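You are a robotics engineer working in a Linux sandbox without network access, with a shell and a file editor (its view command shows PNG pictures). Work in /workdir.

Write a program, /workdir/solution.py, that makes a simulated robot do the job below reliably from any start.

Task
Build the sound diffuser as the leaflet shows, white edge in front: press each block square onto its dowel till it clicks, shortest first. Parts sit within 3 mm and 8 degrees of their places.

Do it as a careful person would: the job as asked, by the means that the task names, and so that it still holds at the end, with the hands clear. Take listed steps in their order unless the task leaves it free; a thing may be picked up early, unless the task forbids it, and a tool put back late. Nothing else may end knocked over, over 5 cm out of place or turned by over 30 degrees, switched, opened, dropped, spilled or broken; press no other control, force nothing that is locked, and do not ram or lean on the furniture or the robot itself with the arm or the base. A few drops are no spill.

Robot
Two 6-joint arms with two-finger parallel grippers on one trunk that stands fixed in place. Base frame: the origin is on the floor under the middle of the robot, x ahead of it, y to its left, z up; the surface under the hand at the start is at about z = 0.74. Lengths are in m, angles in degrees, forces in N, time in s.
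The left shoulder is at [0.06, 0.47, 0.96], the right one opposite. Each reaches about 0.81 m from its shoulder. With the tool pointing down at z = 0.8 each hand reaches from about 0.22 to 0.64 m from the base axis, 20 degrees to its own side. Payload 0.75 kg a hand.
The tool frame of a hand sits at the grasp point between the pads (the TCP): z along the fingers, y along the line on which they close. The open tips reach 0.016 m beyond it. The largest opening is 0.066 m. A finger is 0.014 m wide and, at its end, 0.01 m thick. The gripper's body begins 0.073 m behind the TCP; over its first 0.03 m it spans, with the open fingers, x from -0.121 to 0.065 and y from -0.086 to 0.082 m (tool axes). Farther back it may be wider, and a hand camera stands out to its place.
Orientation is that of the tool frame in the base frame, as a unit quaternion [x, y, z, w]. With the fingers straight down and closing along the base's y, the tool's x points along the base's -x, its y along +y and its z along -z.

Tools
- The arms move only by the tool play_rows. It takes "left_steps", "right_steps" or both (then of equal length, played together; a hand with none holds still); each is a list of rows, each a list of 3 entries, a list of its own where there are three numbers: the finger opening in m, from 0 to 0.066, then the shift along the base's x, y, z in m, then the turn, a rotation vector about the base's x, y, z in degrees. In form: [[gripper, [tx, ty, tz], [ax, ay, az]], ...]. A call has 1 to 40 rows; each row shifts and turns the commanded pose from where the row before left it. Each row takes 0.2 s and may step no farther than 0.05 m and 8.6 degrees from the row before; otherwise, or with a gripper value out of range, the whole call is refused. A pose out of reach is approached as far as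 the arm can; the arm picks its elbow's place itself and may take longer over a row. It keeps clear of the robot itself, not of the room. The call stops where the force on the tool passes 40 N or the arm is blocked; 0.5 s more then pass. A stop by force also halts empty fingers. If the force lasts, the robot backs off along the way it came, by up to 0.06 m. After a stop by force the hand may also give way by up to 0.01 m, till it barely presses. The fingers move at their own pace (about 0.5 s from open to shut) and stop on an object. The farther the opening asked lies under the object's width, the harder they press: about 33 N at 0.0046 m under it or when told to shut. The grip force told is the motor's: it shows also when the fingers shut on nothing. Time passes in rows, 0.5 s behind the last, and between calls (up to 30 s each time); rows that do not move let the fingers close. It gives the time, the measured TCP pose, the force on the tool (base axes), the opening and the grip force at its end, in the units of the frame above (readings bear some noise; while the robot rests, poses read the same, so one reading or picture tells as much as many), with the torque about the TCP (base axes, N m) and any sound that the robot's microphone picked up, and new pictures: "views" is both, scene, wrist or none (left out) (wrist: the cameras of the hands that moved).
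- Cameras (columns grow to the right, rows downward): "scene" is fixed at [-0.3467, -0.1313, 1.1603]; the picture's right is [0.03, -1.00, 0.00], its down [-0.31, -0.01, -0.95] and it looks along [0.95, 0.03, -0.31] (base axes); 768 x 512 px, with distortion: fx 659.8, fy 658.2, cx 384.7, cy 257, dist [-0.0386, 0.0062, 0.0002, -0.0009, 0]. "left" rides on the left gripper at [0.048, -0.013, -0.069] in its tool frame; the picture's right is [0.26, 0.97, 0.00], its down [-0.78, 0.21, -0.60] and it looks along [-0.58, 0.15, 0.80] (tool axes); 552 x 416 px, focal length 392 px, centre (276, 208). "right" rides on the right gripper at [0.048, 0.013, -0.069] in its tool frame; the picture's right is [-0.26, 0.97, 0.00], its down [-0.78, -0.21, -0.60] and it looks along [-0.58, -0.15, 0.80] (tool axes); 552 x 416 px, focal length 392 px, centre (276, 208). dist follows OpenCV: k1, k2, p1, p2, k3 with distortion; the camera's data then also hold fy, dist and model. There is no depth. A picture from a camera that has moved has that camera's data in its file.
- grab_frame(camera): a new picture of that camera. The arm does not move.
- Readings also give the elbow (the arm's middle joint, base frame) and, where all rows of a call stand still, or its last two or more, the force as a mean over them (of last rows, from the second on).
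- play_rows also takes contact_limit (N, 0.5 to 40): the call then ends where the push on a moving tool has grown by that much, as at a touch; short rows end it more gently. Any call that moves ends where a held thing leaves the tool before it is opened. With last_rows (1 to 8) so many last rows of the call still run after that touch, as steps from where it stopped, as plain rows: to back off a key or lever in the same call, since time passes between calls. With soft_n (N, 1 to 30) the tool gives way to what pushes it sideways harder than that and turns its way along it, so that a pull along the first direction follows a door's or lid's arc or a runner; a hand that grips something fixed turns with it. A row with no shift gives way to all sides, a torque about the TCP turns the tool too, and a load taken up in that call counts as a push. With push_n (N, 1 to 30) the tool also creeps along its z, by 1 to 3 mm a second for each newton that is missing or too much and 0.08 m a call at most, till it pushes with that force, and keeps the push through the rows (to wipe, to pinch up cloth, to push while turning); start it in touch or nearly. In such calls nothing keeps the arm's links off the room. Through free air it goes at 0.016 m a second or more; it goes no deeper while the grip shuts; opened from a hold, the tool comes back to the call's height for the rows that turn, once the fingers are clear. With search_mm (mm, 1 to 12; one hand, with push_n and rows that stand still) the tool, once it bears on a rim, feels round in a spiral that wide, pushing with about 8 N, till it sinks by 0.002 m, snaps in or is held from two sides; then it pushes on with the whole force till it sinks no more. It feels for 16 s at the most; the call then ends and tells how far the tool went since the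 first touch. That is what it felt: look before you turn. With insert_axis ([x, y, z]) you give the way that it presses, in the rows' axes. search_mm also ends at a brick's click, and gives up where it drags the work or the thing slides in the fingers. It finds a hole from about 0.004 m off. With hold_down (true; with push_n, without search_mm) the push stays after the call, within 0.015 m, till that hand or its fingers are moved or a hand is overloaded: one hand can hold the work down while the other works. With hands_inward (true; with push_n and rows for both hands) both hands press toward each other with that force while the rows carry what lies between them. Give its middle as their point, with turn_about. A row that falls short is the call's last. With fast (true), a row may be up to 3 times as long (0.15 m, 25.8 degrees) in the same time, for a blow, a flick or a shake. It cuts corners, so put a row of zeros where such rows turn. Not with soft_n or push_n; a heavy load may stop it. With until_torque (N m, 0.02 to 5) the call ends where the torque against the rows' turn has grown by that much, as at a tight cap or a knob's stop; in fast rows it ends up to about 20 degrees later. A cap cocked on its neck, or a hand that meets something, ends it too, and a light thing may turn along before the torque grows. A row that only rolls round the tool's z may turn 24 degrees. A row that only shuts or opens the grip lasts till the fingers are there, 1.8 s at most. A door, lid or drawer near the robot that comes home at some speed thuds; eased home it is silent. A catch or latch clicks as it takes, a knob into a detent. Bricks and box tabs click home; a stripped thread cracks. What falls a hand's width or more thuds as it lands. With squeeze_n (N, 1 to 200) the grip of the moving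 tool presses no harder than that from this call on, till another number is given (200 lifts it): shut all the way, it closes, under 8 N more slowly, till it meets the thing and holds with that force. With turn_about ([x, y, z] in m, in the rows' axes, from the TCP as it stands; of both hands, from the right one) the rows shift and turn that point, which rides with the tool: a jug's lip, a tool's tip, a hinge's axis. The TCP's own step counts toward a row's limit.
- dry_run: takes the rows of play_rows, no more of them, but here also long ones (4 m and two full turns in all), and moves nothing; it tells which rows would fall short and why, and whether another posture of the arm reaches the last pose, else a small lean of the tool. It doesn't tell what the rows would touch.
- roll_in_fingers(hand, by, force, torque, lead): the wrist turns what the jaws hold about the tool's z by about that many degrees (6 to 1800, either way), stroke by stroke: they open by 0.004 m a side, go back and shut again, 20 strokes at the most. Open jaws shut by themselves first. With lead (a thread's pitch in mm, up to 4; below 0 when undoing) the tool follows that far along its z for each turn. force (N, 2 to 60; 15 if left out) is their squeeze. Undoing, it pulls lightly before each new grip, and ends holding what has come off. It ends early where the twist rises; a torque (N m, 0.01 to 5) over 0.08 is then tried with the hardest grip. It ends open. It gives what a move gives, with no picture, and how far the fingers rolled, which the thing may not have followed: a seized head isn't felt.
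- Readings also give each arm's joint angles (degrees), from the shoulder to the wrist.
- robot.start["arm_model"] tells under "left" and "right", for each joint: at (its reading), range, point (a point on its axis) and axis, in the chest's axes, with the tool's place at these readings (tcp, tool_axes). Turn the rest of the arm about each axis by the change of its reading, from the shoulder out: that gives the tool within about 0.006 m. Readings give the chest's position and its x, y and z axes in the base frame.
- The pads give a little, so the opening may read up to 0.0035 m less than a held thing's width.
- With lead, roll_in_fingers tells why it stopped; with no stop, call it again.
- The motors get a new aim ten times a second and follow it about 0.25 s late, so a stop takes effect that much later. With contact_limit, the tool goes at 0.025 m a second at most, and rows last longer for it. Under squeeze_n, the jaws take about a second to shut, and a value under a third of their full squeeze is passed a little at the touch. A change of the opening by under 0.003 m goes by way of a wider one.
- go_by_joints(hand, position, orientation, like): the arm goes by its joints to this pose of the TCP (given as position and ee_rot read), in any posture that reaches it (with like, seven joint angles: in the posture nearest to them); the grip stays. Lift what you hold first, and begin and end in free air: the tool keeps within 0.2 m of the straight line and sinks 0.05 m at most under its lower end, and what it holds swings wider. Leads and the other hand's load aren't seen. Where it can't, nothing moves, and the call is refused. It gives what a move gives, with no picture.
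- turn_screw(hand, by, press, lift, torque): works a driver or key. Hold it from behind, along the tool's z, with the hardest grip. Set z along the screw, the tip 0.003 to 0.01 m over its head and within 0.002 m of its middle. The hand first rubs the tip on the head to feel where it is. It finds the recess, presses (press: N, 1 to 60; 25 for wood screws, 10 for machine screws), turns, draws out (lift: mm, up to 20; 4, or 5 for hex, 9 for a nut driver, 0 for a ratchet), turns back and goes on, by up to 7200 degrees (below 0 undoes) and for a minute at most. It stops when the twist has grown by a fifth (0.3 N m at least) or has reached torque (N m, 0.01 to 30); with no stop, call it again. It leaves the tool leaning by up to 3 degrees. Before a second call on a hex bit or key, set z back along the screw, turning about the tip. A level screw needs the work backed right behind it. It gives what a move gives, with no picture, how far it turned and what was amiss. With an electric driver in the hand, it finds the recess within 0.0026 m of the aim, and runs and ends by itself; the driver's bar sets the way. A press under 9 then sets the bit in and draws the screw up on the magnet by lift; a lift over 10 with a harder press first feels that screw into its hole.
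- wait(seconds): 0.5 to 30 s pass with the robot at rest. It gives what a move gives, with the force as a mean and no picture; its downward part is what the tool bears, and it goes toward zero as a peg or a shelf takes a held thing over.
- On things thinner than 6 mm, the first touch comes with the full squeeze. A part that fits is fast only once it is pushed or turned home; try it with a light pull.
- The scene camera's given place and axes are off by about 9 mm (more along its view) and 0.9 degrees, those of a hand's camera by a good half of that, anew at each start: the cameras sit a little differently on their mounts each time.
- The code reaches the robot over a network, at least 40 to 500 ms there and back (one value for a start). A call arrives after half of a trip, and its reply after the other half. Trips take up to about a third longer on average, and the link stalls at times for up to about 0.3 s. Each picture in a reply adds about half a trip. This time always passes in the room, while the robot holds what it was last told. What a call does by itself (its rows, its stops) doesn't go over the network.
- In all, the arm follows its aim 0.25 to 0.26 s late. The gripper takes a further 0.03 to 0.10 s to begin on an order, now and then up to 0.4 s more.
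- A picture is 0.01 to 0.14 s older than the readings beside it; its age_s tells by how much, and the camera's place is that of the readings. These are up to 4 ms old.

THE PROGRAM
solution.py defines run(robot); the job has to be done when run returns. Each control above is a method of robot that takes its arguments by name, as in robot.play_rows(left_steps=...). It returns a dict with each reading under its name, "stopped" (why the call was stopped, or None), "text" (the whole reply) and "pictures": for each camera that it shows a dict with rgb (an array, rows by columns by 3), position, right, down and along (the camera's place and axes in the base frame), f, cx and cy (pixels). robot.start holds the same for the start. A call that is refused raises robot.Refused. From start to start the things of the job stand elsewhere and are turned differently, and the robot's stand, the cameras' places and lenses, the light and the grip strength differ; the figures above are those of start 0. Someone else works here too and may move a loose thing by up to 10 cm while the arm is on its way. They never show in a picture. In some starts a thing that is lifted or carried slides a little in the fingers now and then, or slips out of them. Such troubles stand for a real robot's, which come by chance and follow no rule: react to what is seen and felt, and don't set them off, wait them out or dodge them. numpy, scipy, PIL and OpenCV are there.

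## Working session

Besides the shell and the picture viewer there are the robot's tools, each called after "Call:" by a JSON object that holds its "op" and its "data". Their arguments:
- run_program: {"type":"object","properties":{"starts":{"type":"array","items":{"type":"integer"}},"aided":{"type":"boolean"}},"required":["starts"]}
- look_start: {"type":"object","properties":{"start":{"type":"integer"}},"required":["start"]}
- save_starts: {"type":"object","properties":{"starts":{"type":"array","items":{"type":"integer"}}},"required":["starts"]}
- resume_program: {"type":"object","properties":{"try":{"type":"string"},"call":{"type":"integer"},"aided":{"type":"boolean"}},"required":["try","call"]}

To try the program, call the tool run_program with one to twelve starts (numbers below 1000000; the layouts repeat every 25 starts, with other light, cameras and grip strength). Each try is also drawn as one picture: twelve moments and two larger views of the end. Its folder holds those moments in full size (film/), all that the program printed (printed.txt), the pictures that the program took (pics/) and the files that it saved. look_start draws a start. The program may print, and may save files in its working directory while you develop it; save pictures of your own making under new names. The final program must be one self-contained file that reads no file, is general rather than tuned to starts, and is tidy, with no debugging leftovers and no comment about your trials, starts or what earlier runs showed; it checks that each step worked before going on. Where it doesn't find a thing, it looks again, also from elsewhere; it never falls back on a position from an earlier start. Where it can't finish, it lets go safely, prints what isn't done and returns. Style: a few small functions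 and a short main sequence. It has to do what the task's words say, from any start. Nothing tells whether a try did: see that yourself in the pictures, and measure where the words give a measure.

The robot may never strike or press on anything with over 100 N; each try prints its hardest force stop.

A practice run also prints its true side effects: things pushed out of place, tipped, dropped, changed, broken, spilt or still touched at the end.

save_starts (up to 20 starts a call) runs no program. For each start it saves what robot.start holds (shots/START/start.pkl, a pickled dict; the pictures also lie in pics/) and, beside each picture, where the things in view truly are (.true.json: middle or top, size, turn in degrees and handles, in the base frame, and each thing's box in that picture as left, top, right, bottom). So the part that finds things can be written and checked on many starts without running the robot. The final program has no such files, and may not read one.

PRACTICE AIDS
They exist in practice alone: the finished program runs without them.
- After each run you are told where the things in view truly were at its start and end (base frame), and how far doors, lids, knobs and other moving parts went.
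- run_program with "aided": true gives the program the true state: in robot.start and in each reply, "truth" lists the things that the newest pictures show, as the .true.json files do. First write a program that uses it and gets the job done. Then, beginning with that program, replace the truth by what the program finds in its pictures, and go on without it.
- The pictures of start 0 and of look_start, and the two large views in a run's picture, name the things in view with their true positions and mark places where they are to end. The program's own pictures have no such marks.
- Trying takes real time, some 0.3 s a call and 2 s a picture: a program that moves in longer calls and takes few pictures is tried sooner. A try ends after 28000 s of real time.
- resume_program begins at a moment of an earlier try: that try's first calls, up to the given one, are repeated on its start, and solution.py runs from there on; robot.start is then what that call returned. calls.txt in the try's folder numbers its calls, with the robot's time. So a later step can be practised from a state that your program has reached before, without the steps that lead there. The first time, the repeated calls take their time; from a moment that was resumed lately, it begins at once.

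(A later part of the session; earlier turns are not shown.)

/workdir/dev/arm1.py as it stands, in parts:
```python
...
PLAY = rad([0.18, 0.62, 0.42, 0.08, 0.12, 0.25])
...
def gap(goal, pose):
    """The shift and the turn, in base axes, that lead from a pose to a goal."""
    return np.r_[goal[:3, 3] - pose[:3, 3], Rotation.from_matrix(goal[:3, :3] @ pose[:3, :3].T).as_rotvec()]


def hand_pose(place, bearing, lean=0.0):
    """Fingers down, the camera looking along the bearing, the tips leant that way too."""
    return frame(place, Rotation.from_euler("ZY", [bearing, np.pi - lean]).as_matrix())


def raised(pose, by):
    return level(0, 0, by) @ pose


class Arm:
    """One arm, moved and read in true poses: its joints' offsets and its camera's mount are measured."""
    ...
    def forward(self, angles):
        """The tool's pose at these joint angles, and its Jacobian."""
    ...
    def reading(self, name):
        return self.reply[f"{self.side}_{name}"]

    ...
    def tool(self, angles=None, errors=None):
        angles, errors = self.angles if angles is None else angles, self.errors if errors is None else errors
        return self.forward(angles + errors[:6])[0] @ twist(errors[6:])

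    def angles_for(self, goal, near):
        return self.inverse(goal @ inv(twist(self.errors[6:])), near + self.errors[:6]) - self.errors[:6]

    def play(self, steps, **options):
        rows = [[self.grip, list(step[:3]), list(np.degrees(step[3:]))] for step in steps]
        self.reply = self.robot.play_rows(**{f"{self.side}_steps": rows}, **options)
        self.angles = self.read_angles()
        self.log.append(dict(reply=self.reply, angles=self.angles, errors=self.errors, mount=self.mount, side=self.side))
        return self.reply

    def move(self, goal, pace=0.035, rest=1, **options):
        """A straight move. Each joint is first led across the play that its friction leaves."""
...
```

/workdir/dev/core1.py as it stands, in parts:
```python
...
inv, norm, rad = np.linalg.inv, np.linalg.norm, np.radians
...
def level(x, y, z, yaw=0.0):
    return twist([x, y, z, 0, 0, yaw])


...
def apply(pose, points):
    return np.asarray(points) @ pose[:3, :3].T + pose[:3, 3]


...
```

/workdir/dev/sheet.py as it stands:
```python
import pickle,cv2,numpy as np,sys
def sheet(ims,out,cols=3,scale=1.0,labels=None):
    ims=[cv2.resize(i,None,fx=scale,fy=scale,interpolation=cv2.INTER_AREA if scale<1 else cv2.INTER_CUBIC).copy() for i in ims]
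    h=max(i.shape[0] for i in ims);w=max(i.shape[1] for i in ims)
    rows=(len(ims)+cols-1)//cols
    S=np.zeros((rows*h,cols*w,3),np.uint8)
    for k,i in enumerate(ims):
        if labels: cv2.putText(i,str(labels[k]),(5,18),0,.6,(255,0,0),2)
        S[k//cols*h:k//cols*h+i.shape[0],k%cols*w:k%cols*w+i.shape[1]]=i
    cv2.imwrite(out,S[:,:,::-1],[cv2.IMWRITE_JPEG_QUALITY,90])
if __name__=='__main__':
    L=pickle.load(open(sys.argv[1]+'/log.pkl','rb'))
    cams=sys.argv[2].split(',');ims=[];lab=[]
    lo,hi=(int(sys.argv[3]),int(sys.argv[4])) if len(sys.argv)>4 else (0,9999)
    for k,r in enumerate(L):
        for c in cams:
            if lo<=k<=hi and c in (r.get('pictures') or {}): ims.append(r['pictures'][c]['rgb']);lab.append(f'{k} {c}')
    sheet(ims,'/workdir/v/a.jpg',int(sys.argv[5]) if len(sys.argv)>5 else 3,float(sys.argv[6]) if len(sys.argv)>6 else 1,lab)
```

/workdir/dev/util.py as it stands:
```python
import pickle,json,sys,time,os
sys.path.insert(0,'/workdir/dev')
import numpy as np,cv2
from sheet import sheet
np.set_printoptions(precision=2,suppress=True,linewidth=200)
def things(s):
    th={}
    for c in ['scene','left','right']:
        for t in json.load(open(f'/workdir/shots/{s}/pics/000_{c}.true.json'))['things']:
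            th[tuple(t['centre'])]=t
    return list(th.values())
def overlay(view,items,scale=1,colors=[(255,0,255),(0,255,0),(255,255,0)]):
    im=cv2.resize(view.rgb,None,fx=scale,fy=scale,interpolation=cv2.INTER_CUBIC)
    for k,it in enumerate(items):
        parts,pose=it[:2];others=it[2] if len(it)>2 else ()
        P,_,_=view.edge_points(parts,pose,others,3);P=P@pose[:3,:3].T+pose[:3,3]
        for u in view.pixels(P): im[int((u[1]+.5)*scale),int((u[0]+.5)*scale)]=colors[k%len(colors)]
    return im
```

```bash
cd /workdir; python - <<'E'
import pickle,numpy as np
np.set_printoptions(precision=2,suppress=True,linewidth=200,floatmode='fixed')
O=pickle.load(open('runs/008_start10/out.pkl','rb'))
prev=None
for o in O[:48]:
    print(o['tag'].ljust(5),'dcmd',np.degrees(o['cmd']-(prev['cmd'] if prev else o['cmd'])),'dq',np.degrees(o['q']-(prev['q'] if prev else o['q'])),'lag',np.degrees(o['cmd']-o['q']))
    prev=o
E
python -c "import matplotlib; print(matplotlib.__version__)"
```

```text
long  dcmd [0.00 0.00 0.00 0.00 0.00 0.00] dq [0.00 0.00 0.00 0.00 0.00 0.00] lag [-0.06  0.55 -1.31 -0.89 -0.04  0.36]
still dcmd [-0.00  0.00 -0.00 -0.00  0.00  0.00] dq [-0.02  0.05 -0.10  0.02  0.03 -0.07] lag [-0.05  0.50 -1.22 -0.91 -0.07  0.42]
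still dcmd [-0.00 -0.00  0.00  0.00 -0.00 -0.00] dq [-0.02  0.01  0.01  0.01 -0.01 -0.02] lag [-0.03  0.49 -1.22 -0.92 -0.06  0.44]
tri   dcmd [ 0.08  0.28 -0.19  0.04  0.05  0.11] dq [ 0.02 -0.04  0.03 -0.08 -0.21  0.04] lag [ 0.03  0.81 -1.44 -0.80  0.21  0.52]
tri   dcmd [ 0.08  0.28 -0.19  0.04  0.05  0.11] dq [ 0.03  0.18  0.09 -0.02 -0.28  0.13] lag [ 0.09  0.91 -1.72 -0.74  0.54  0.50]
tri   dcmd [ 0.08  0.28 -0.19  0.04  0.05  0.11] dq [-0.03  0.50 -0.41  0.47  0.52 -0.15] lag [ 0.19  0.69 -1.50 -1.18  0.07  0.76]
tri   dcmd [ 0.08  0.28 -0.19  0.04  0.05  0.11] dq [ 0.01  0.19 -0.02  0.02 -0.16 -0.12] lag [ 0.27  0.78 -1.67 -1.17  0.29  0.99]
tri   dcmd [ 0.08  0.28 -0.19  0.04  0.05  0.11] dq [-0.06  0.55 -0.57  0.06  0.13 -0.08] lag [ 0.41  0.51 -1.30 -1.19  0.21  1.18]
tri   dcmd [ 0.08  0.28 -0.19  0.04  0.05  0.11] dq [ 0.04  0.30 -0.26 -0.11  0.10  0.09] lag [ 0.44  0.49 -1.22 -1.04  0.17  1.21]
tri   dcmd [-0.08 -0.28  0.19 -0.04 -0.05 -0.11] dq [ 0.02 -0.00  0.01 -0.04 -0.11  0.04] lag [ 0.34  0.21 -1.04 -1.04  0.23  1.06]
tri   dcmd [-0.08 -0.28  0.19 -0.04 -0.05 -0.11] dq [ 0.03  0.02 -0.04 -0.10  0.15  0.08] lag [ 0.22 -0.09 -0.81 -0.97  0.02  0.87]
tri   dcmd [-0.08 -0.28  0.19 -0.04 -0.05 -0.11] dq [-0.08 -0.01 -0.09  0.24  0.31 -0.27] lag [ 0.22 -0.36 -0.53 -1.25 -0.34  1.02]
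tri   dcmd [-0.08 -0.28  0.19 -0.04 -0.05 -0.11] dq [ 0.03 -0.11  0.21 -0.13 -0.08  0.07] lag [ 0.12 -0.53 -0.55 -1.15 -0.31  0.84]
tri   dcmd [-0.08 -0.28  0.19 -0.04 -0.05 -0.11] dq [-0.03 -0.01  0.24 -0.05 -0.45 -0.02] lag [ 0.06 -0.80 -0.61 -1.13  0.08  0.75]
tri   dcmd [-0.08 -0.28  0.19 -0.04 -0.05 -0.11] dq [-0.02  0.00 -0.01  0.01  0.00 -0.02] lag [-0.01 -1.08 -0.41 -1.17  0.02  0.65]
tri   dcmd [-0.08 -0.28  0.19 -0.04 -0.05 -0.11] dq [-0.02 -0.21  0.16 -0.13 -0.03 -0.12] lag [-0.07 -1.15 -0.38 -1.08  0.00  0.66]
tri   dcmd [-0.08 -0.28  0.19 -0.04 -0.05 -0.11] dq [-0.20 -0.07  0.00  0.07  0.08 -0.23] lag [ 0.05 -1.36 -0.19 -1.19 -0.13  0.77]
tri   dcmd [-0.08 -0.28  0.19 -0.04 -0.05 -0.11] dq [-0.07 -0.16 -0.02 -0.08  0.33  0.02] lag [ 0.04 -1.49  0.02 -1.14 -0.52  0.64]
tri   dcmd [-0.08 -0.28  0.19 -0.04 -0.05 -0.11] dq [-0.06 -0.35  0.09  0.06 -0.21 -0.39] lag [ 0.02 -1.41  0.11 -1.24 -0.36  0.92]
tri   dcmd [-0.08 -0.28  0.19 -0.04 -0.05 -0.11] dq [-0.22 -0.26  0.28 -0.00 -0.24 -0.12] lag [ 0.16 -1.43  0.02 -1.27 -0.18  0.92]
tri   dcmd [-0.08 -0.28  0.19 -0.04 -0.05 -0.11] dq [-0.02 -0.35  0.18 -0.01  0.07 -0.12] lag [ 0.10 -1.36  0.03 -1.30 -0.31  0.93]
tri   dcmd [ 0.08  0.28 -0.19  0.04  0.05  0.11] dq [-0.00 -0.03  0.05  0.00 -0.02 -0.00] lag [ 0.18 -1.05 -0.21 -1.26 -0.23  1.04]
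tri   dcmd [ 0.08  0.28 -0.19  0.04  0.05  0.11] dq [-0.04  0.01  0.21  0.00 -0.23  0.06] lag [ 0.30 -0.79 -0.61 -1.23  0.06  1.10]
tri   dcmd [ 0.08  0.28 -0.19  0.04  0.05  0.11] dq [ 0.01 -0.04  0.05 -0.09 -0.24  0.14] lag [ 0.37 -0.47 -0.85 -1.10  0.36  1.07]
tri   dcmd [ 0.08  0.28 -0.19  0.04  0.05  0.11] dq [ 0.02 -0.07  0.01 -0.05  0.44  0.10] lag [ 0.43 -0.12 -1.04 -1.02 -0.03  1.08]
tri   dcmd [ 0.08  0.28 -0.19  0.04  0.05  0.11] dq [ 0.05  0.08 -0.18 -0.17  0.12  0.22] lag [ 0.47  0.08 -1.05 -0.81 -0.10  0.97]
tri   dcmd [ 0.08  0.28 -0.19  0.04  0.05  0.11] dq [-0.01 -0.06  0.03  0.26 -0.03 -0.11] lag [ 0.56  0.42 -1.27 -1.04 -0.02  1.20]
vert  dcmd [-0.00  0.48  1.12  0.04 -1.60 -0.08] dq [-0.03  0.40  0.21  0.10 -1.22 -0.01] lag [ 0.59  0.50 -0.35 -1.10 -0.40  1.13]
vert  dcmd [-0.00  0.54  1.04  0.04 -1.57 -0.08] dq [ 0.01  0.84  0.63 -0.00 -1.59  0.03] lag [ 0.58  0.20  0.05 -1.05 -0.38  1.02]
vert  dcmd [-0.00  0.59  0.95  0.05 -1.54 -0.08] dq [ 0.07  0.38  1.34 -0.09 -1.70  0.02] lag [ 0.51  0.40 -0.33 -0.92 -0.22  0.93]
vert  dcmd [-0.00  0.64  0.87  0.05 -1.51 -0.08] dq [ 0.07  0.71  0.87 -0.08 -1.46  0.14] lag [ 0.44  0.33 -0.33 -0.78 -0.28  0.70]
vert  dcmd [-0.00  1.41  1.52  0.10 -2.93 -0.16] dq [-0.03  1.48  1.29  0.07 -2.86 -0.05] lag [ 0.47  0.26 -0.10 -0.75 -0.34  0.59]
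vert  dcmd [ 0.00 -1.41 -1.52 -0.10  2.93  0.16] dq [-0.00 -0.10 -0.63  0.17  2.63 -0.23] lag [ 0.47 -1.05 -0.99 -1.03 -0.04  0.99]
vert  dcmd [ 0.00 -2.24 -3.99 -0.18  6.22  0.31] dq [-0.01 -1.90 -4.35 -0.20  6.34  0.38] lag [ 0.48 -1.39 -0.63 -1.00 -0.16  0.92]
rand  dcmd [ 0.33 -0.55 -1.10 -1.16  0.75  0.99] dq [ 0.26 -0.60 -0.95 -1.09  0.54  1.19] lag [ 0.55 -1.34 -0.78 -1.07  0.05  0.72]
rand  dcmd [-0.07  1.10  1.21  2.20  0.01 -2.18] dq [ 0.04 -0.03  0.89  2.12  0.02 -1.89] lag [ 0.44 -0.21 -0.46 -0.99  0.04  0.42]
rand  dcmd [ 0.60 -1.67  0.45 -1.82  0.11  1.29] dq [ 0.47 -0.94  0.63 -1.81  0.11  0.80] lag [ 0.57 -0.94 -0.65 -1.00  0.04  0.91]
rand  dcmd [-1.34  0.93 -1.68 -0.12 -0.46  0.25] dq [-0.95  0.11 -1.19  0.00 -0.18  0.12] lag [ 0.19 -0.11 -1.14 -1.12 -0.24  1.05]
rand  dcmd [ 0.76 -0.09  2.33  2.06  0.04  0.01] dq [ 0.09 -0.13  1.75  2.14 -0.15 -0.10] lag [ 0.85 -0.07 -0.56 -1.21 -0.05  1.16]
rand  dcmd [ 0.18  0.01 -2.07 -0.62 -0.38 -0.82] dq [ 0.43  0.01 -2.01 -0.66  0.10 -0.12] lag [ 0.60 -0.07 -0.62 -1.17 -0.53  0.46]
rand  dcmd [-0.49  1.20  1.92 -0.87  0.11  0.03] dq [-0.01  0.31  2.15 -0.81 -0.75 -0.28] lag [ 0.12  0.82 -0.85 -1.23  0.33  0.77]
rand  dcmd [ 0.26 -1.32 -1.30  1.28 -0.83  0.72] dq [-0.04  0.24 -1.75  0.97 -0.01  0.63] lag [ 0.43 -0.74 -0.40 -0.92 -0.48  0.86]
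rand  dcmd [-1.22  1.19  0.95 -1.56  1.56 -1.36] dq [-0.79  0.19  0.75 -1.36  1.00 -0.71] lag [-0.01  0.25 -0.20 -1.12  0.08  0.22]
rand  dcmd [ 0.61 -1.64 -0.81  1.34 -1.55 -0.02] dq [-0.06 -0.06 -0.05  1.49 -0.95 -0.64] lag [ 0.66 -1.32 -0.96 -1.28 -0.52  0.84]
rand  dcmd [ 0.16  0.12 -0.86 -0.52  0.16  1.49] dq [ 0.26 -0.17 -0.57 -0.69 -0.29  1.23] lag [ 0.56 -1.04 -1.26 -1.10 -0.07  1.10]
rand  dcmd [-0.49  1.78  0.66 -1.14  0.79  0.61] dq [ 0.00  0.14  0.11 -1.39  0.52  1.22] lag [ 0.06  0.61 -0.71 -0.85  0.21  0.49]
rand  dcmd [ 0.58  0.03  0.32  0.77 -0.02  0.16] dq [0.00 0.22 0.02 0.80 0.27 0.00] lag [ 0.64  0.42 -0.41 -0.88 -0.09  0.66]
rand  dcmd [ 1.22 -1.19  0.62  0.17 -0.22 -0.50] dq [ 1.20  0.04  0.39  0.01 -0.01 -0.43] lag [ 0.65 -0.81 -0.18 -0.72 -0.29  0.58]Traceback (most recent call last):
  File "<string>", line 1, in <module>
    import matplotlib; print(matplotlib.__version__)
    ^^^^^^^^^^^^^^^^^
ModuleNotFoundError: No module named 'matplotlib'
```

```bash
cd /workdir; python - <<'E'
import pickle,numpy as np
np.set_printoptions(precision=2,suppress=True,linewidth=200,floatmode='fixed')
O=pickle.load(open('runs/008_start10/out.pkl','rb'))
prev=None;J=[0,1,3,4,5,6]
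for o in O[:36]:
    raw=np.array(o['raw'])[J]
    print(o['tag'].ljust(5),'raw',raw,'q-raw',np.degrees(o['q'])-raw,'cmd-raw',np.degrees(o['cmd'])-raw,'t',o['t'])
    prev=o
E
```

```text
long  raw [39.50 32.40 70.10  3.10 58.40 -6.90] q-raw [-0.05  0.01  0.09  0.05 -0.05  0.04] cmd-raw [-0.12  0.56 -1.22 -0.85 -0.08  0.40] t 6.8
still raw [39.50 32.40 70.10  3.10 58.30 -6.90] q-raw [-0.07  0.06 -0.01  0.06  0.09 -0.03] cmd-raw [-0.12  0.56 -1.22 -0.85  0.02  0.40] t 8.0
still raw [39.40 32.50 70.10  3.10 58.30 -6.90] q-raw [ 0.01 -0.03 -0.00  0.07  0.08 -0.04] cmd-raw [-0.02  0.46 -1.22 -0.85  0.02  0.40] t 10.1
tri   raw [39.40 32.50 70.10  3.10 58.10 -6.90] q-raw [ 0.03 -0.07  0.03 -0.01  0.06 -0.00] cmd-raw [ 0.06  0.74 -1.41 -0.81  0.27  0.51] t 11.0
tri   raw [39.40 32.70 70.10  3.10 57.90 -6.90] q-raw [ 0.06 -0.09  0.12 -0.03 -0.01  0.13] cmd-raw [ 0.14  0.82 -1.60 -0.78  0.52  0.62] t 11.9
tri   raw [39.40 33.10 69.80  3.60 58.30 -7.00] q-raw [ 0.03  0.00  0.01 -0.06  0.11  0.07] cmd-raw [ 0.23  0.70 -1.49 -1.24  0.18  0.84] t 12.8
tri   raw [39.40 33.30 69.70  3.60 58.30 -7.00] q-raw [ 0.04 -0.01  0.09 -0.04 -0.06 -0.05] cmd-raw [ 0.31  0.78 -1.58 -1.20  0.23  0.95] t 13.7
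tri   raw [39.40 33.90 69.20  3.50 58.40 -7.00] q-raw [-0.02 -0.06  0.03  0.12 -0.03 -0.12] cmd-raw [ 0.39  0.46 -1.27 -1.07  0.19  1.06] t 14.6
tri   raw [39.40 34.10 69.00  3.50 58.40 -7.00] q-raw [ 0.03  0.05 -0.04  0.01  0.07 -0.03] cmd-raw [ 0.47  0.54 -1.26 -1.03  0.24  1.17] t 15.5
tri   raw [39.40 34.10 69.00  3.50 58.30 -7.00] q-raw [ 0.05  0.04 -0.03 -0.03  0.06  0.01] cmd-raw [ 0.39  0.26 -1.07 -1.07  0.29  1.06] t 16.4
tri   raw [39.40 34.20 69.00  3.50 58.40 -7.00] q-raw [ 0.08 -0.03 -0.07 -0.14  0.11  0.08] cmd-raw [ 0.31 -0.12 -0.88 -1.10  0.13  0.95] t 17.3
tri   raw [39.40 34.20 68.90  3.50 58.80 -7.00] q-raw [ 0.00 -0.04 -0.06  0.11  0.02 -0.19] cmd-raw [ 0.23 -0.40 -0.59 -1.14 -0.32  0.84] t 18.2
tri   raw [39.40 34.20 68.80  3.50 58.90 -7.10] q-raw [ 0.03 -0.15  0.25 -0.03 -0.16 -0.01] cmd-raw [ 0.14 -0.68 -0.30 -1.18 -0.48  0.82] t 19.1
tri   raw [39.40 34.20 69.10  3.40 58.40 -7.10] q-raw [ 0.00 -0.16  0.19  0.02 -0.11 -0.04] cmd-raw [ 0.06 -0.96 -0.41 -1.11 -0.03  0.71] t 19.9
tri   raw [39.40 34.10 69.10  3.40 58.40 -7.10] q-raw [-0.01 -0.06  0.19  0.03 -0.10 -0.05] cmd-raw [-0.02 -1.14 -0.22 -1.15 -0.08  0.60] t 20.9
tri   raw [39.40 33.90 69.30  3.40 58.30 -7.40] q-raw [-0.03 -0.06  0.14 -0.10 -0.04  0.13] cmd-raw [-0.10 -1.22 -0.23 -1.18 -0.04  0.79] t 21.7
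tri   raw [39.20 33.80 69.40  3.40 58.40 -7.50] q-raw [-0.03 -0.03  0.05 -0.03 -0.06  0.00] cmd-raw [ 0.02 -1.40 -0.15 -1.22 -0.19  0.77] t 22.7
tri   raw [39.10 33.60 69.40  3.40 58.70 -7.60] q-raw [-0.00  0.01  0.03 -0.12 -0.03  0.12] cmd-raw [ 0.04 -1.48  0.04 -1.26 -0.55  0.76] t 23.6
tri   raw [39.00 33.30 69.60  3.40 58.40 -7.90] q-raw [ 0.04 -0.04 -0.08 -0.05  0.06  0.03] cmd-raw [ 0.06 -1.45  0.03 -1.29 -0.30  0.95] t 24.5
tri   raw [38.80 33.10 69.60  3.40 58.40 -8.10] q-raw [ 0.02 -0.10  0.20 -0.05 -0.18  0.11] cmd-raw [ 0.18 -1.53  0.22 -1.33 -0.35  1.04] t 25.4
tri   raw [38.80 32.70 69.90  3.30 58.30 -8.10] q-raw [-0.00 -0.05  0.08  0.03 -0.00 -0.00] cmd-raw [ 0.10 -1.41  0.11 -1.26 -0.31  0.92] t 26.3
tri   raw [38.80 32.70 70.00  3.30 58.30 -8.10] q-raw [-0.01 -0.08  0.03  0.03 -0.02 -0.01] cmd-raw [ 0.18 -1.13 -0.18 -1.23 -0.25  1.04] t 27.2
tri   raw [38.80 32.60 70.20  3.30 58.00 -8.10] q-raw [-0.04  0.03  0.04  0.04  0.04  0.05] cmd-raw [ 0.26 -0.75 -0.57 -1.19  0.10  1.15] t 28.1
tri   raw [38.80 32.60 70.20  3.20 57.80 -7.90] q-raw [-0.03 -0.00  0.09  0.05 -0.00 -0.01] cmd-raw [ 0.34 -0.48 -0.76 -1.06  0.35  1.06] t 29.0
tri   raw [38.80 32.60 70.10  3.10 58.30 -7.80] q-raw [-0.01 -0.08  0.20  0.10 -0.06 -0.01] cmd-raw [ 0.42 -0.20 -0.85 -0.92 -0.09  1.07] t 29.9
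tri   raw [38.80 32.60 70.10  3.10 58.30 -7.80] q-raw [ 0.03  0.00  0.01 -0.07  0.06  0.22] cmd-raw [ 0.50  0.08 -1.03 -0.88 -0.04  1.19] t 30.8
tri   raw [38.80 32.60 69.90  3.40 58.50 -7.70] q-raw [ 0.02 -0.06  0.24 -0.11 -0.17  0.00] cmd-raw [ 0.58  0.36 -1.02 -1.15 -0.18  1.20] t 31.7
vert  raw [38.80 33.00 70.30  3.40 57.10 -7.70] q-raw [-0.01 -0.06  0.05 -0.01  0.01 -0.01] cmd-raw [ 0.58  0.44 -0.30 -1.11 -0.39  1.12] t 33.0
vert  raw [38.80 33.70 71.10  3.30 55.40 -7.70] q-raw [ 0.00  0.08 -0.12  0.09  0.12  0.02] cmd-raw [ 0.58  0.28 -0.07 -0.96 -0.26  1.05] t 34.2
vert  raw [38.90 34.10 72.40  3.30 53.70 -7.70] q-raw [-0.03  0.07 -0.08 -0.00  0.13  0.04] cmd-raw [ 0.48  0.47 -0.41 -0.92 -0.10  0.97] t 35.6
vert  raw [38.90 34.90 73.20  3.30 52.30 -7.70] q-raw [ 0.04 -0.02 -0.00 -0.09  0.07  0.19] cmd-raw [ 0.48  0.30 -0.34 -0.87 -0.21  0.89] t 36.9
vert  raw [38.90 36.30 74.50  3.40 49.40 -7.70] q-raw [ 0.01  0.06 -0.02 -0.12  0.11  0.13] cmd-raw [ 0.48  0.32 -0.12 -0.87 -0.24  0.73] t 38.2
vert  raw [38.90 36.30 73.70  3.40 52.30 -7.70] q-raw [ 0.01 -0.05  0.15  0.06 -0.17 -0.10] cmd-raw [ 0.48 -1.10 -0.84 -0.97 -0.21  0.89] t 39.5
vert  raw [38.90 34.40 69.30  3.20 58.60 -7.40] q-raw [ 0.01 -0.05  0.20  0.05 -0.13 -0.02] cmd-raw [ 0.48 -1.44 -0.42 -0.95 -0.28  0.90] t 40.8
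rand  raw [39.20 33.80 68.50  2.10 59.10 -6.10] q-raw [-0.04 -0.05  0.05  0.06 -0.08 -0.13] cmd-raw [ 0.51 -1.39 -0.73 -1.01 -0.03  0.59] t 41.7
rand  raw [39.20 33.80 69.30  4.30 59.10 -8.20] q-raw [ 0.00 -0.08  0.15 -0.01 -0.07  0.08] cmd-raw [ 0.44 -0.29 -0.32 -1.00 -0.03  0.51] t 43.0
```

```bash
cd /workdir; cat > solution.py <<'E'
import sys,os
sys.path.insert(0,'/workdir/dev')
import numpy as np
def run(robot):
    def show(tag,r):
        b=[t for t in r.get('truth',[]) if 'short' in t['name'] or 'base' in t['name']]
        print(tag,r['t'],r['right_position'],r['right_ee_rot'],r['right_ft_force'],r.get('heard'),r['stopped'],[(t['centre'],t['yaw'],t.get('tilt')) for t in b if t['centre'][1]<-.17])
    show('s',robot.start)
    for i in range(14):
        show(i,robot.play_rows(right_steps=[[0,[0,0,-.003],[0,0,0]],[0,[0,0,0],[0,0,0]]],views='wrist' if i in(5,13) else 'none'))
E
```

```text
(no output)
```

Call:
{"op": "resume_program", "data": {"try": "007_start10", "call": 58, "aided": true}}

```text
start 10: the program ran to its end; ended at 137 s after 14 calls; force stops 2, the hardest at 40 N; side effects: tile cream1 is still touched; picture: runs/009_start10/film.png
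truly, at the start (base frame, m): diffuser base middle [0.555, -0.228, 0.761], turned -47.0 degrees; low block middle [0.337, 0.059, 0.774], turned -45.0 degrees; short block middle [0.288, 0.011, 0.761], turned -45.0 degrees; tall block middle [0.386, 0.108, 0.786], turned -45.0 degrees; short block middle [0.337, -0.038, 0.761], turned -45.0 degrees; long block middle [0.435, 0.157, 0.799], turned -45.0 degrees; low block middle [0.386, 0.011, 0.774], turned -45.0 degrees; long block middle [0.484, 0.108, 0.799], turned -45.0 degrees; short block middle [0.386, -0.087, 0.761], turned -45.0 degrees; tall block middle [0.435, 0.059, 0.786], turned -45.0 degrees; long block middle [0.532, 0.059, 0.799], turned -45.0 degrees; tall block middle [0.484, 0.011, 0.786], turned -45.0 degrees; tall block middle [0.532, -0.038, 0.786], turned -45.0 degrees; low block middle [0.435, -0.038, 0.774], turned -45.0 degrees; short block middle [0.435, -0.136, 0.761], turned -45.0 degrees; low block middle [0.484, -0.087, 0.774], turned -45.0 degrees
truly, at the end (base frame, m): diffuser base middle [0.561, -0.229, 0.761], turned -49.0 degrees; low block middle [0.336, 0.065, 0.774], turned -46.0 degrees; short block middle [0.286, 0.017, 0.761], turned -46.0 degrees; tall block middle [0.385, 0.113, 0.786], turned -46.0 degrees; short block middle [0.509, -0.243, 0.792], turned -50.0 degrees; long block middle [0.435, 0.161, 0.799], turned -46.0 degrees; low block middle [0.384, 0.015, 0.774], turned -46.0 degrees; long block middle [0.483, 0.111, 0.799], turned -46.0 degrees; short block middle [0.429, -0.106, 0.761], turned -48.0 degrees; tall block middle [0.433, 0.063, 0.786], turned -46.0 degrees; long block middle [0.531, 0.062, 0.799], turned -46.0 degrees; tall block middle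 [0.481, 0.014, 0.786], turned -46.0 degrees; tall block middle [0.53, -0.036, 0.786], turned -46.0 degrees; low block middle [0.432, -0.034, 0.774], turned -46.0 degrees; short block middle [0.62, -0.205, 0.782], turned -48.0 degrees; low block middle [0.48, -0.084, 0.774], turned -46.0 degrees
0.761], -49.0, 0), ([0.496, -0.251, 0.794], -48.0, 1), ([0.62, -0.205, 0.782], -48.0, 0)]
2 124.4 [0.4962, -0.2523, 0.7995] [-0.315, 0.949, 0.013, 0.014] [-4.5, -2.1, 11.0] None None [([0.561, -0.229, 0.761], -49.0, 0), ([0.497, -0.25, 0.794], -49.0, 1), ([0.62, -0.205, 0.782], -48.0, 0)]
3 125.5 [0.4967, -0.2519, 0.7992] [-0.315, 0.949, 0.014, 0.017] [-4.9, -1.3, 15.6] None None [([0.561, -0.229, 0.761], -49.0, 0), ([0.498, -0.25, 0.794], -49.0, 2), ([0.62, -0.205, 0.782], -48.0, 0)]
4 126.6 [0.4977, -0.2516, 0.7993] [-0.315, 0.949, 0.014, 0.019] [-5.0, -3.1, 18.9] None None [([0.561, -0.229, 0.761], -49.0, 0), ([0.499, -0.25, 0.794], -49.0, 2), ([0.62, -0.205, 0.782], -48.0, 0)]
5 127.7 [0.4985, -0.2513, 0.7991] [-0.315, 0.949, 0.014, 0.021] [-8.5, -3.1, 21.0] None None [([0.561, -0.229, 0.761], -49.0, 0), ([0.5, -0.249, 0.794], -49.0, 2), ([0.62, -0.205, 0.782], -48.0, 0)]
6 128.8 [0.4996, -0.2509, 0.799] [-0.314, 0.949, 0.014, 0.023] [-8.9, -4.3, 23.7] None None [([0.561, -0.229, 0.761], -49.0, 0), ([0.5, -0.249, 0.794], -49.0, 3), ([0.62, -0.205, 0.782], -48.0, 0)]
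7 129.9 [0.5001, -0.2506, 0.7988] [-0.314, 0.949, 0.015, 0.025] [-10.9, -4.2, 26.4] None None [([0.561, -0.229, 0.761], -49.0, 0), ([0.501, -0.249, 0.794], -49.0, 2), ([0.62, -0.205, 0.782], -48.0, 0)]
8 131.0 [0.5023, -0.2492, 0.7977] [-0.314, 0.949, 0.015, 0.027] [-10.5, -4.2, 26.7] None None [([0.561, -0.229, 0.761], -49.0, 0), ([0.502, -0.248, 0.794], -50.0, 2), ([0.62, -0.205, 0.782], -48.0, 0)]
9 132.1 [0.5031, -0.2486, 0.7971] [-0.313, 0.949, 0.016, 0.03] [-8.7, -3.2, 27.3] None None [([0.561, -0.229, 0.761], -49.0, 0), ([0.503, -0.247, 0.794], -50.0, 4), ([0.62, -0.205, 0.782], -48.0, 0)]
10 133.2 [0.504, -0.2483, 0.7968] [-0.313, 0.949, 0.016, 0.033] [-7.6, -3.2, 29.0] None None [([0.561, -0.229, 0.761], -49.0, 0), ([0.504, -0.247, 0.794], -50.0, 4), ([0.62, -0.205, 0.782], -48.0, 0)]
11 134.3 [0.5052, -0.2476, 0.7966] [-0.313, 0.949, 0.018, 0.036] [-10.4, -3.4, 31.5] None None [([0.561, -0.229, 0.761], -49.0, 0), ([0.505, -0.246, 0.794], -50.0, 4), ([0.62, -0.205, 0.782], -48.0, 0)]
12 135.4 [0.508, -0.2455, 0.7932] [-0.313, 0.949, 0.019, 0.044] [-6.2, -1.1, 27.8] None None [([0.561, -0.229, 0.761], -49.0, 0), ([0.507, -0.245, 0.793], -50.0, 11), ([0.62, -0.205, 0.782], -48.0, 0)]
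13 136.4 [0.5102, -0.2442, 0.7908] [-0.313, 0.948, 0.019, 0.049] [-3.4, -0.2, 27.2] None None [([0.561, -0.229, 0.761], -49.0, 0), ([0.509, -0.244, 0.792], -50.0, 17), ([0.62, -0.205, 0.782], -48.0, 0)]
```

```bash
cd /workdir; head -4 runs/009_start10/printed.txt; python - <<'E'
import pickle
L=pickle.load(open('runs/007_start10/log.pkl','rb'))
for i,l in enumerate(L):
    r=l['reply']
    if r['t']>38 and (r['t']<58 or r['t']>115):
        b=[t for t in r.get('truth',[]) if 'short' in t['name'] or 'base' in t['name']]
        print(r['t'],r['right_position'],r.get('heard'),[(t['centre'],t['yaw'],t.get('tilt')) for t in b if t['centre'][1]<-.17])
print(r['truth'][0])
E
```

```text
s 121.0 [0.4948, -0.2526, 0.8023] [-0.315, 0.949, 0.012, 0.012] [1.1, 0.9, 2.4] None None [([0.561, -0.229, 0.761], -49.0, 0), ([0.496, -0.251, 0.797], -49.0, 1), ([0.62, -0.205, 0.782], -48.0, 0)]
0 122.2 [0.4948, -0.2529, 0.7996] [-0.315, 0.949, 0.013, 0.011] [-3.1, -0.3, 4.7] None None [([0.561, -0.229, 0.761], -49.0, 0), ([0.496, -0.251, 0.794], -49.0, 1), ([0.62, -0.205, 0.782], -48.0, 0)]
1 123.3 [0.4951, -0.2528, 0.7995] [-0.316, 0.949, 0.013, 0.011] [-4.1, -0.9, 8.1] None None [([0.561, -0.229, 0.761], -49.0, 0), ([0.496, -0.251, 0.794], -48.0, 1), ([0.62, -0.205, 0.782], -48.0, 0)]
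2 124.4 [0.4962, -0.2523, 0.7995] [-0.315, 0.949, 0.013, 0.014] [-4.5, -2.1, 11.0] None None [([0.561, -0.229, 0.761], -49.0, 0), ([0.497, -0.25, 0.794], -49.0, 1), ([0.62, -0.205, 0.782], -48.0, 0)]
38.9 [0.6142, -0.2057, 0.8112] None [([0.555, -0.228, 0.761], -47.0, 0), ([0.614, -0.203, 0.805], -46.0, 1)]
40.3 [0.6116, -0.2061, 0.8001] None [([0.555, -0.228, 0.761], -47.0, 0), ([0.611, -0.204, 0.794], -47.0, 1)]
41.8 [0.6126, -0.2056, 0.7995] None [([0.556, -0.228, 0.761], -47.0, 0), ([0.612, -0.203, 0.794], -47.0, 1)]
43.0 [0.6131, -0.2046, 0.793] None [([0.555, -0.228, 0.761], -47.0, 0), ([0.612, -0.202, 0.787], -47.0, 2)]
44.4 [0.6129, -0.2046, 0.7901] None [([0.555, -0.228, 0.761], -47.0, 0), ([0.612, -0.202, 0.784], -46.0, 1)]
45.7 [0.6119, -0.2057, 0.7864] snap [([0.554, -0.229, 0.761], -47.0, 0), ([0.611, -0.203, 0.781], -46.0, 1)]
47.0 [0.6119, -0.2057, 0.7863] None [([0.554, -0.229, 0.761], -47.0, 0), ([0.611, -0.203, 0.781], -46.0, 1)]
47.9 [0.6122, -0.2057, 0.7861] None [([0.554, -0.229, 0.761], -47.0, 0), ([0.611, -0.203, 0.781], -46.0, 1)]
48.8 [0.6124, -0.2056, 0.7859] None [([0.554, -0.229, 0.761], -47.0, 0), ([0.611, -0.203, 0.781], -46.0, 1)]
49.6 [0.6124, -0.2053, 0.7859] None [([0.554, -0.229, 0.761], -47.0, 0), ([0.611, -0.203, 0.781], -46.0, 1)]
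50.5 [0.6126, -0.2052, 0.7858] None [([0.554, -0.229, 0.761], -47.0, 0), ([0.611, -0.203, 0.781], -46.0, 0)]
51.5 [0.6143, -0.2029, 0.7864] None [([0.554, -0.229, 0.761], -47.0, 0), ([0.612, -0.203, 0.781], -46.0, 0)]
53.0 [0.612, -0.2047, 0.8363] None [([0.554, -0.229, 0.761], -47.0, 0), ([0.612, -0.203, 0.781], -46.0, 0)]
55.3 [0.4684, -0.3053, 0.8792] None [([0.554, -0.229, 0.761], -47.0, 0), ([0.612, -0.203, 0.781], -46.0, 0)]
56.8 [0.4683, -0.3062, 0.915] None [([0.554, -0.229, 0.761], -47.0, 0), ([0.612, -0.203, 0.781], -46.0, 0)]
116.8 [0.4521, -0.3183, 0.8287] None [([0.562, -0.231, 0.761], -49.0, 0), ([0.451, -0.319, 0.824], -47.0, 1), ([0.621, -0.207, 0.781], -49.0, 0)]
118.7 [0.5031, -0.2547, 0.8404] None [([0.562, -0.231, 0.761], -49.0, 0), ([0.502, -0.255, 0.836], -49.0, 2), ([0.621, -0.207, 0.781], -49.0, 0)]
120.2 [0.5042, -0.2542, 0.8231] None [([0.562, -0.231, 0.761], -49.0, 0), ([0.503, -0.254, 0.818], -49.0, 2), ([0.621, -0.207, 0.781], -49.0, 0)]
121.8 [0.5043, -0.2543, 0.8115] None [([0.562, -0.231, 0.761], -49.0, 0), ([0.503, -0.254, 0.806], -49.0, 1), ([0.621, -0.207, 0.781], -49.0, 0)]
123.2 [0.5022, -0.256, 0.8029] None [([0.562, -0.231, 0.761], -49.0, 0), ([0.501, -0.256, 0.798], -49.0, 2), ([0.621, -0.207, 0.781], -49.0, 0)]
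124.7 [0.5041, -0.2551, 0.7877] None [([0.562, -0.231, 0.761], -49.0, 0), ([0.503, -0.255, 0.783], -49.0, 2), ([0.621, -0.207, 0.781], -49.0, 0)]
126.2 [0.5017, -0.2563, 0.7847] None [([0.562, -0.231, 0.761], -49.0, 0), ([0.503, -0.255, 0.782], -49.0, 0), ([0.621, -0.207, 0.781], -49.0, 0)]
127.7 [0.5006, -0.2572, 0.8307] None [([0.562, -0.231, 0.761], -49.0, 0), ([0.503, -0.255, 0.782], -49.0, 0), ([0.621, -0.207, 0.781], -49.0, 0)]
129.3 [0.4659, -0.3092, 0.8705] None [([0.562, -0.231, 0.761], -49.0, 0), ([0.503, -0.255, 0.782], -49.0, 0), ([0.621, -0.207, 0.781], -49.0, 0)]
{'name': 'diffuser base', 'centre': [0.562, -0.231, 0.761], 'size': [0.18, 0.18, 0.042], 'yaw': -49.0, 'tilt': 0, 'foot_top_z': [0.74, 0.782]}
```

```bash
cd /workdir; cat dev/reach.py | head -60; python dev/reach.py 2>&1 | head -60; python - <<'E'
import sys;sys.path.insert(0,'dev')
from util import *
for s in (0,8,16): print([ (t['name'],t['centre'],t['size'],t['yaw']) for t in things(s) if 'block' not in t['name'] or 'board' in t['name']])
E
```

```text
import pickle,json,numpy as np
def things(s):
    th={}
    for c in ['scene','left','right']:
        for t in json.load(open(f'/workdir/shots/{s}/pics/000_{c}.true.json'))['things']:
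            th[tuple(t['centre'])]=t
    return list(th.values())
d=pickle.load(open('/workdir/shots/0/start.pkl','rb'))
m=d['arm_model']['right'];P=np.array(m['point'])
print('upper',np.linalg.norm(P[3]-P[1]),'fore',np.linalg.norm(P[5]-P[3]),'hand',np.linalg.norm(np.array(m['tcp'])-P[5]))
PLAN=['tosO'.lower(),'stlt','l.ol','osts']
H=dict(s=.025,o=.05,t=.075,l=.1)
def need(p,yaw,sh,R=0.595):
    d=np.array([np.cos(yaw),np.sin(yaw),0])
    for t in range(0,90):
        w=p-0.2*(np.sin(np.radians(t))*d+np.cos(np.radians(t))*np.array([0,0,-1]))
        if np.linalg.norm(w-sh)<R: return t
    return 99
SR=np.array([.06,-.47,.96]);SL=np.array([.06,.47,.96])
for s in range(25):
    T=things(s); b=[t for t in T if 'base' in t['name']][0]
    y=np.radians(b['yaw']);ex=np.array([np.cos(y),np.sin(y),0]);ey=np.array([-np.sin(y),np.cos(y),0])
    out=[]
    for r in range(4):
        row=[]
        for c in range(4):
            k=PLAN[r][c]
            if k=='.': row.append(' .');continue
            p=np.array([*b['centre'][:2],0.764+H[k]-0.01])+ex*(c-1.5)*.04+ey*(1.5-r)*.04
            row.append('%2d'%need(p,y+np.pi/2,SR))
        out.append(' '.join(row))
    bl=[t for t in T if 'base' not in t['name']]
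    bl.sort(key=lambda t:(t['size'][2],-t['centre'][0]))
    print(s,'|'.join(out),' R',' '.join('%2d'%need(np.array([*t['centre'][:2],t['foot_top_z'][1]-.01]),np.radians(45),SR) for t in bl),' L',' '.join('%2d'%need(np.array([*t['centre'][:2],t['foot_top_z'][1]-.01]),np.radians(-45),SL) for t in bl))
upper 0.30588604087143306 fore 0.29999964999979584 hand 0.19974218382705242
0 11 15 21 29| 0  5 12 17| 0  .  0  7| 0  0  0  0  R  0  0  0  0  0  0  1  7 18 18 22 28 41 45 53  L 34 12  0  0 30  9  0  0 29  9  0  0 11  0  0
1 19 18 17 18| 7  7  8  7| 0  .  0  0| 0  0  0  0  R  0  0  0  2  9 11 16 23 30 32 38 47 61 77 99  L 15  0  0  0 13  0  0  0 13  0  0  0  0  0  0
2 25 24 25 27|12 13 15 15| 3  .  2  5| 0  0  0  0  R  0  0  0  0  5  7 12 19 26 28 34 42 54 63 99  L 16  0  0  0 14  0  0  0 13  0  0  0  0  0  0
3 26 27 28 31|14 15 18 19| 4  .  5  9| 0  0  0  0  R  0  0  1  8 14 16 21 29 35 38 44 56 99 99 99  L 15  0  0  0 14  0  0  0 15  0  0  0  0  0  0
4 29 31 34 38|17 19 23 25| 7  . 10 15| 0  0  0  1  R  0  0  0  1  8 10 14 21 29 31 36 45 59 70 99  L 18  0  0  0 15  0  0  0 15  0  0  0  0  0  0
5 40 40 42 45|26 27 29 31|16  . 16 20| 3  3  5  7  R  6 11 20 32 27 33 43 66 53 63 99 99 99 99 99  L  0  0  0  0  0  0  0  0  0  0  0  0  0  0  0
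6 22 27 34 43| 9 15 23 30| 0  .  9 19| 0  0  0  5  R  0  0  0  0  0  0  0  5 15 16 20 25 38 42 50  L 35 13  0  0 30  9  0  0 29  9  0  0 11  0  0
7 16 16 17 20| 3  5  8  9| 0  .  0  0| 0  0  0  0  R 22  0  0  0  8 10 14 21 29 31 36 45 59 70 99  L  0 15  0  0 15  0  0  0 15  0  0  0  0  0  0
8 46 54 99 99|31 37 45 55|20  . 30 40| 7 12 19 25  R  5  6 10 17 25 27 32 40 50 53 61 99 99 99 99  L 15  0  0  0 14  0  0  0 16  0  0  0  1  0  0
9 14 16 20 26| 1  6 11 15| 0  .  0  4| 0  0  0  0  R  0  0  0  0  0  0  0  1 14 14 17 22 36 39 45  L 38 16  0  0 33 11  0  0 30 10  0  0 11  0  0
10  2  4  6 11| 0  0  0  0| 0  .  0  0| 0  0  0  0  R  0  0  0  0  0  0  0  1 14 14 17 22 36 39 45  L 38 16  0  0 33 11  0  0 30 10  0  0 11  0  0
11 19 21 24 29| 7 10 14 17| 0  .  1  7| 0  0  0  0  R  0  0  0  0  0  0  0  1 14 14 17 22 36 39 45  L 38 16  0  0 33 11  0  0 30 10  0  0 11  0  0
12 28 27 28 30|15 16 17 18| 6  .  4  7| 0  0  0  0  R  4  7 13 23 24 28 35 47 48 55 71 99 99 99 99  L  1  0  0  0  0  0  0  0  2  0  0  0  0  0  0
13 34 33 33 35|21 21 22 23|11  .  9 12| 0  0  0  0  R  4  7 13 23 24 28 35 47 48 55 71 99 99 99 99  L  1  0  0  0  0  0  0  0  2  0  0  0  0  0  0
14 33 34 38 43|19 22 26 29|10  . 13 18| 0  0  2  5  R  8 11 20 32 27 33 43 66 53 63 99 99 99 99 99  L  0  0  0  0  0  0  0  0  0  0  0  0  0  0  0
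15 24 24 25 28|11 13 15 17| 2  .  2  6| 0  0  0  0  R  0  0  0  1  8 10 14 21 29 31 36 45 59 70 99  L 18  0  0  0 15  0  0  0 15  0  0  0  0  0  0
16 44 49 59 77|30 34 40 46|19  . 26 33| 6  9 14 19  R  7 12 19 30 28 33 42 59 54 63 99 99 99 99 99  L  0  0  0  0  0  0  0  0  1  0  0  0  0  0  0
17 28 28 30 32|15 16 19 20| 5  .  6 10| 0  0  0  0  R  0  0  0  0  0  0  0  1 14 14 17 22 36 39 45  L 38 16  0  0 33 11  0  0 30 10  0  0 11  0  0
18  6  9 14 20| 0  0  5  9| 0  .  0  0| 0  0  0  0  R  0  0  0  0  0  0  0  1 14 14 17 22 36 39 45  L 38 16  0  0 33 11  0  0 30 10  0  0 11  0  0
19 15 17 20 24| 3  6 10 13| 0  .  0  3| 0  0  0  0  R  0  0  0  0  0  0  0  1 14 14 17 22 36 39 45  L 38 16  0  0 33 11  0  0 30 10  0  0 11  0  0
20  4  7 12 19| 0  0  3  8| 0  .  0  0| 0  0  0  0  R  0  0  0  0  0  0  0  6 17 18 21 26 40 44 51  L 35 13  0  0 30 10  0  0 29  8  0  0 10  0  0
21 48 47 49 50|33 33 34 35|22  . 20 23| 9  8  9  9  R 18 16 29 40 41 46 57 99 99 99 99 99 99 99 99  L  0  0  0  0  1  0  0  0  5  0  0  0  0  0  0
22 27 28 30 33|15 17 19 21| 5  .  6 11| 0  0  0  0  R  7  8 11 18 28 29 33 41 54 57 65 99 99 99 99  L 15  0  0  0 14  0  0  0 15  0  0  0  0  0  0
23 49 47 47 47|34 33 33 33|22  . 19 21| 9  8  9  8  R  0  6 12 22 23 26 34 46 47 52 66 99 99 99 99  L  2  0  0  0  0  0  0  0  0  0  0  0  0  0  0
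24 29 31 34 39|16 19 23 26| 6  . 10 15| 0  0  0  2  R 46  4  7 23 24 28 35 47 48 55 71 99 99 99 99  L  0  1  0  0  0  0  0  0  2  0  0  0  0  0  0
[('diffuser base', [0.588, -0.196, 0.761], [0.18, 0.18, 0.042], -36.0)]
[('diffuser base', [0.634, -0.081, 0.761], [0.18, 0.18, 0.042], -33.0)]
[('diffuser base', [0.599, -0.045, 0.761], [0.18, 0.18, 0.042], -34.0)]
```

```bash
cd /workdir; python - <<'E'
import pickle,numpy as np
d=pickle.load(open('shots/0/start.pkl','rb'))
for k,v in d['arm_model']['right'].items(): print(k,v)
print(d['arm_model']['left']['range'])
print([k for k in d])
E
cat > solution.py <<'E'
import sys,os
sys.path.insert(0,'/workdir/dev')
from util import *
from arm1 import *
PL=rad([.25,.8,.6,.1,.15,.25])
def run(robot):
    out=[]
    A=Arm(robot,'right');A.s=np.zeros(6)
    def via(qs,paces,rest=1):
        steps=[];at=A.forward(A.angles+A.s*PL)[0]
        for q,pace in zip(qs,paces):
            to=A.forward(q)[0];w=gap(to,at);n=int(np.ceil(max(norm(w[:3])/pace,norm(w[3:])/rad(7),1)));steps+=[w/n]*n;at=to
        A.play(steps+[np.zeros(6)]*rest)
    def signs(q):
        return np.sign(np.linalg.solve(A.forward(q)[1],[0,0,-1,0,0,0]))
    def settle(goal,pace,back=2.6):
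        q=A.angles_for(goal,A.angles);s=signs(q)
        via([q+s*PL-back*s*PL-rad(.2)*s,q+s*PL],[.035,pace]);A.s=s
    def rel(goal,pace):
        q=A.angles_for(goal,A.angles)
        via([q+A.s*PL],[pace])
    def rep(tag,goal):
        tip=level(0,0,-.06)
        T=A.tool();e=gap(goal,T);bot=goal[:3,3]+[0,0,-.06]
        eb=bot-apply(T@inv(goal),bot)
        out.append((tag,e,eb,A.reading('ft_force')))
    for az,r,ln,hd,z in[(-5,.66,27,10,.86),(-8,.58,10,-10,.9),(0,.62,18,20,.84),(-10,.69,38,0,.87),(-5,.5,0,5,.9)]:
      for pace,mode in((.005,'open'),(.01,'open'),(.005,'fb')):
        P=hand_pose([.06+r*np.cos(rad(az)),-.47+r*np.sin(rad(az)),z],rad(az+hd),rad(ln))
        A.move(level(-.05,.04,.05)@P);A.s=A.slack/PLAY
        for i in range(3): settle(P,pace);rep(f'{ln} {pace} {mode} settle',P)
        for k in range(1,6):
            G=raised(P,-.01*k)
            if mode=='open':
                n=int(round(.01/pace));A.play([np.r_[0,0,-.01/n,0,0,0]]*n+[np.zeros(6)])
            else: rel(G,pace)
            rep('down',G)
    pickle.dump(out,open('out.pkl','wb'))
    print('\n'*30)
E
```

```text
at [35.54, 15.13, 0.0, 82.89, 0.04, 83.17, 35.21]
range [[-175.0, 175.0], [-104.0, 70.0], [0.0, 0.0], [2.0, 178.0], [-175.0, 175.0], [-105.0, 126.0], [-175.0, 175.0]]
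point [[0.06, -0.47, -0.0481], [0.06, -0.47, 0.0], [0.06, -0.47, 0.0], [0.1705, -0.3911, 0.2741], [0.3316, -0.276, 0.2462], [0.4122, -0.2184, 0.2322], [0.4104, -0.2196, 0.1275]]
axis [[0.0, 0.0, 1.0], [-0.5812, 0.8137, 0.0], [0.0, 0.0, 0.0], [-0.5812, 0.8137, 0.0], [0.8058, 0.5755, -0.1395], [-0.5811, 0.8138, 0.0007], [-0.0174, -0.0116, -0.9998]]
slides [False, False, False, False, False, False, False]
tcp [0.4088, -0.2207, 0.0325]
tool_axes [[-0.9999, -0.0047, 0.0167], [-0.0049, 0.9999, -0.0115], [-0.0166, -0.0116, -0.9998]]
[[-175.0, 175.0], [-104.0, 70.0], [0.0, 0.0], [2.0, 178.0], [-175.0, 175.0], [-105.0, 126.0], [-175.0, 175.0]]
['stopped', 'text', 't', 'left_position', 'left_ee_rot', 'left_ft_force', 'left_torque', 'left_gripper_width', 'left_finger_force', 'left_joint angles', 'left_elbow', 'right_position', 'right_ee_rot', 'right_ft_force', 'right_torque', 'right_gripper_width', 'right_finger_force', 'right_joint angles', 'right_elbow', 'chest position', 'chest axes', 'pictures', 'arm_model']
```

Call:
{"op": "run_program", "data": {"starts": [10]}}

```text
start 10: the program ran to its end; ended at 248 s after 135 calls; force stops 0; side effects: none; picture: runs/010_start10/film.png
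truly, at the start (base frame, m): diffuser base middle [0.555, -0.228, 0.761], turned -47.0 degrees; low block middle [0.337, 0.059, 0.774], turned -45.0 degrees; short block middle [0.288, 0.011, 0.761], turned -45.0 degrees; tall block middle [0.386, 0.108, 0.786], turned -45.0 degrees; short block middle [0.337, -0.038, 0.761], turned -45.0 degrees; long block middle [0.435, 0.157, 0.799], turned -45.0 degrees; low block middle [0.386, 0.011, 0.774], turned -45.0 degrees; long block middle [0.484, 0.108, 0.799], turned -45.0 degrees; short block middle [0.386, -0.087, 0.761], turned -45.0 degrees; tall block middle [0.435, 0.059, 0.786], turned -45.0 degrees; long block middle [0.532, 0.059, 0.799], turned -45.0 degrees; tall block middle [0.484, 0.011, 0.786], turned -45.0 degrees; tall block middle [0.532, -0.038, 0.786], turned -45.0 degrees; low block middle [0.435, -0.038, 0.774], turned -45.0 degrees; short block middle [0.435, -0.136, 0.761], turned -45.0 degrees; low block middle [0.484, -0.087, 0.774], turned -45.0 degrees
truly, at the end (base frame, m): diffuser base middle [0.555, -0.228, 0.761], turned -47.0 degrees; low block middle [0.337, 0.059, 0.774], turned -45.0 degrees; short block middle [0.288, 0.011, 0.761], turned -45.0 degrees; tall block middle [0.386, 0.108, 0.786], turned -45.0 degrees; short block middle [0.337, -0.038, 0.761], turned -45.0 degrees; long block middle [0.435, 0.157, 0.799], turned -45.0 degrees; low block middle [0.386, 0.011, 0.774], turned -45.0 degrees; long block middle [0.484, 0.108, 0.799], turned -45.0 degrees; short block middle [0.386, -0.087, 0.761], turned -45.0 degrees; tall block middle [0.435, 0.059, 0.786], turned -45.0 degrees; long block middle [0.532, 0.059, 0.799], turned -45.0 degrees; tall block middle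 [0.484, 0.011, 0.786], turned -45.0 degrees; tall block middle [0.532, -0.038, 0.786], turned -45.0 degrees; low block middle [0.435, -0.038, 0.774], turned -45.0 degrees; short block middle [0.435, -0.136, 0.761], turned -45.0 degrees; low block middle [0.484, -0.087, 0.774], turned -45.0 degrees
```

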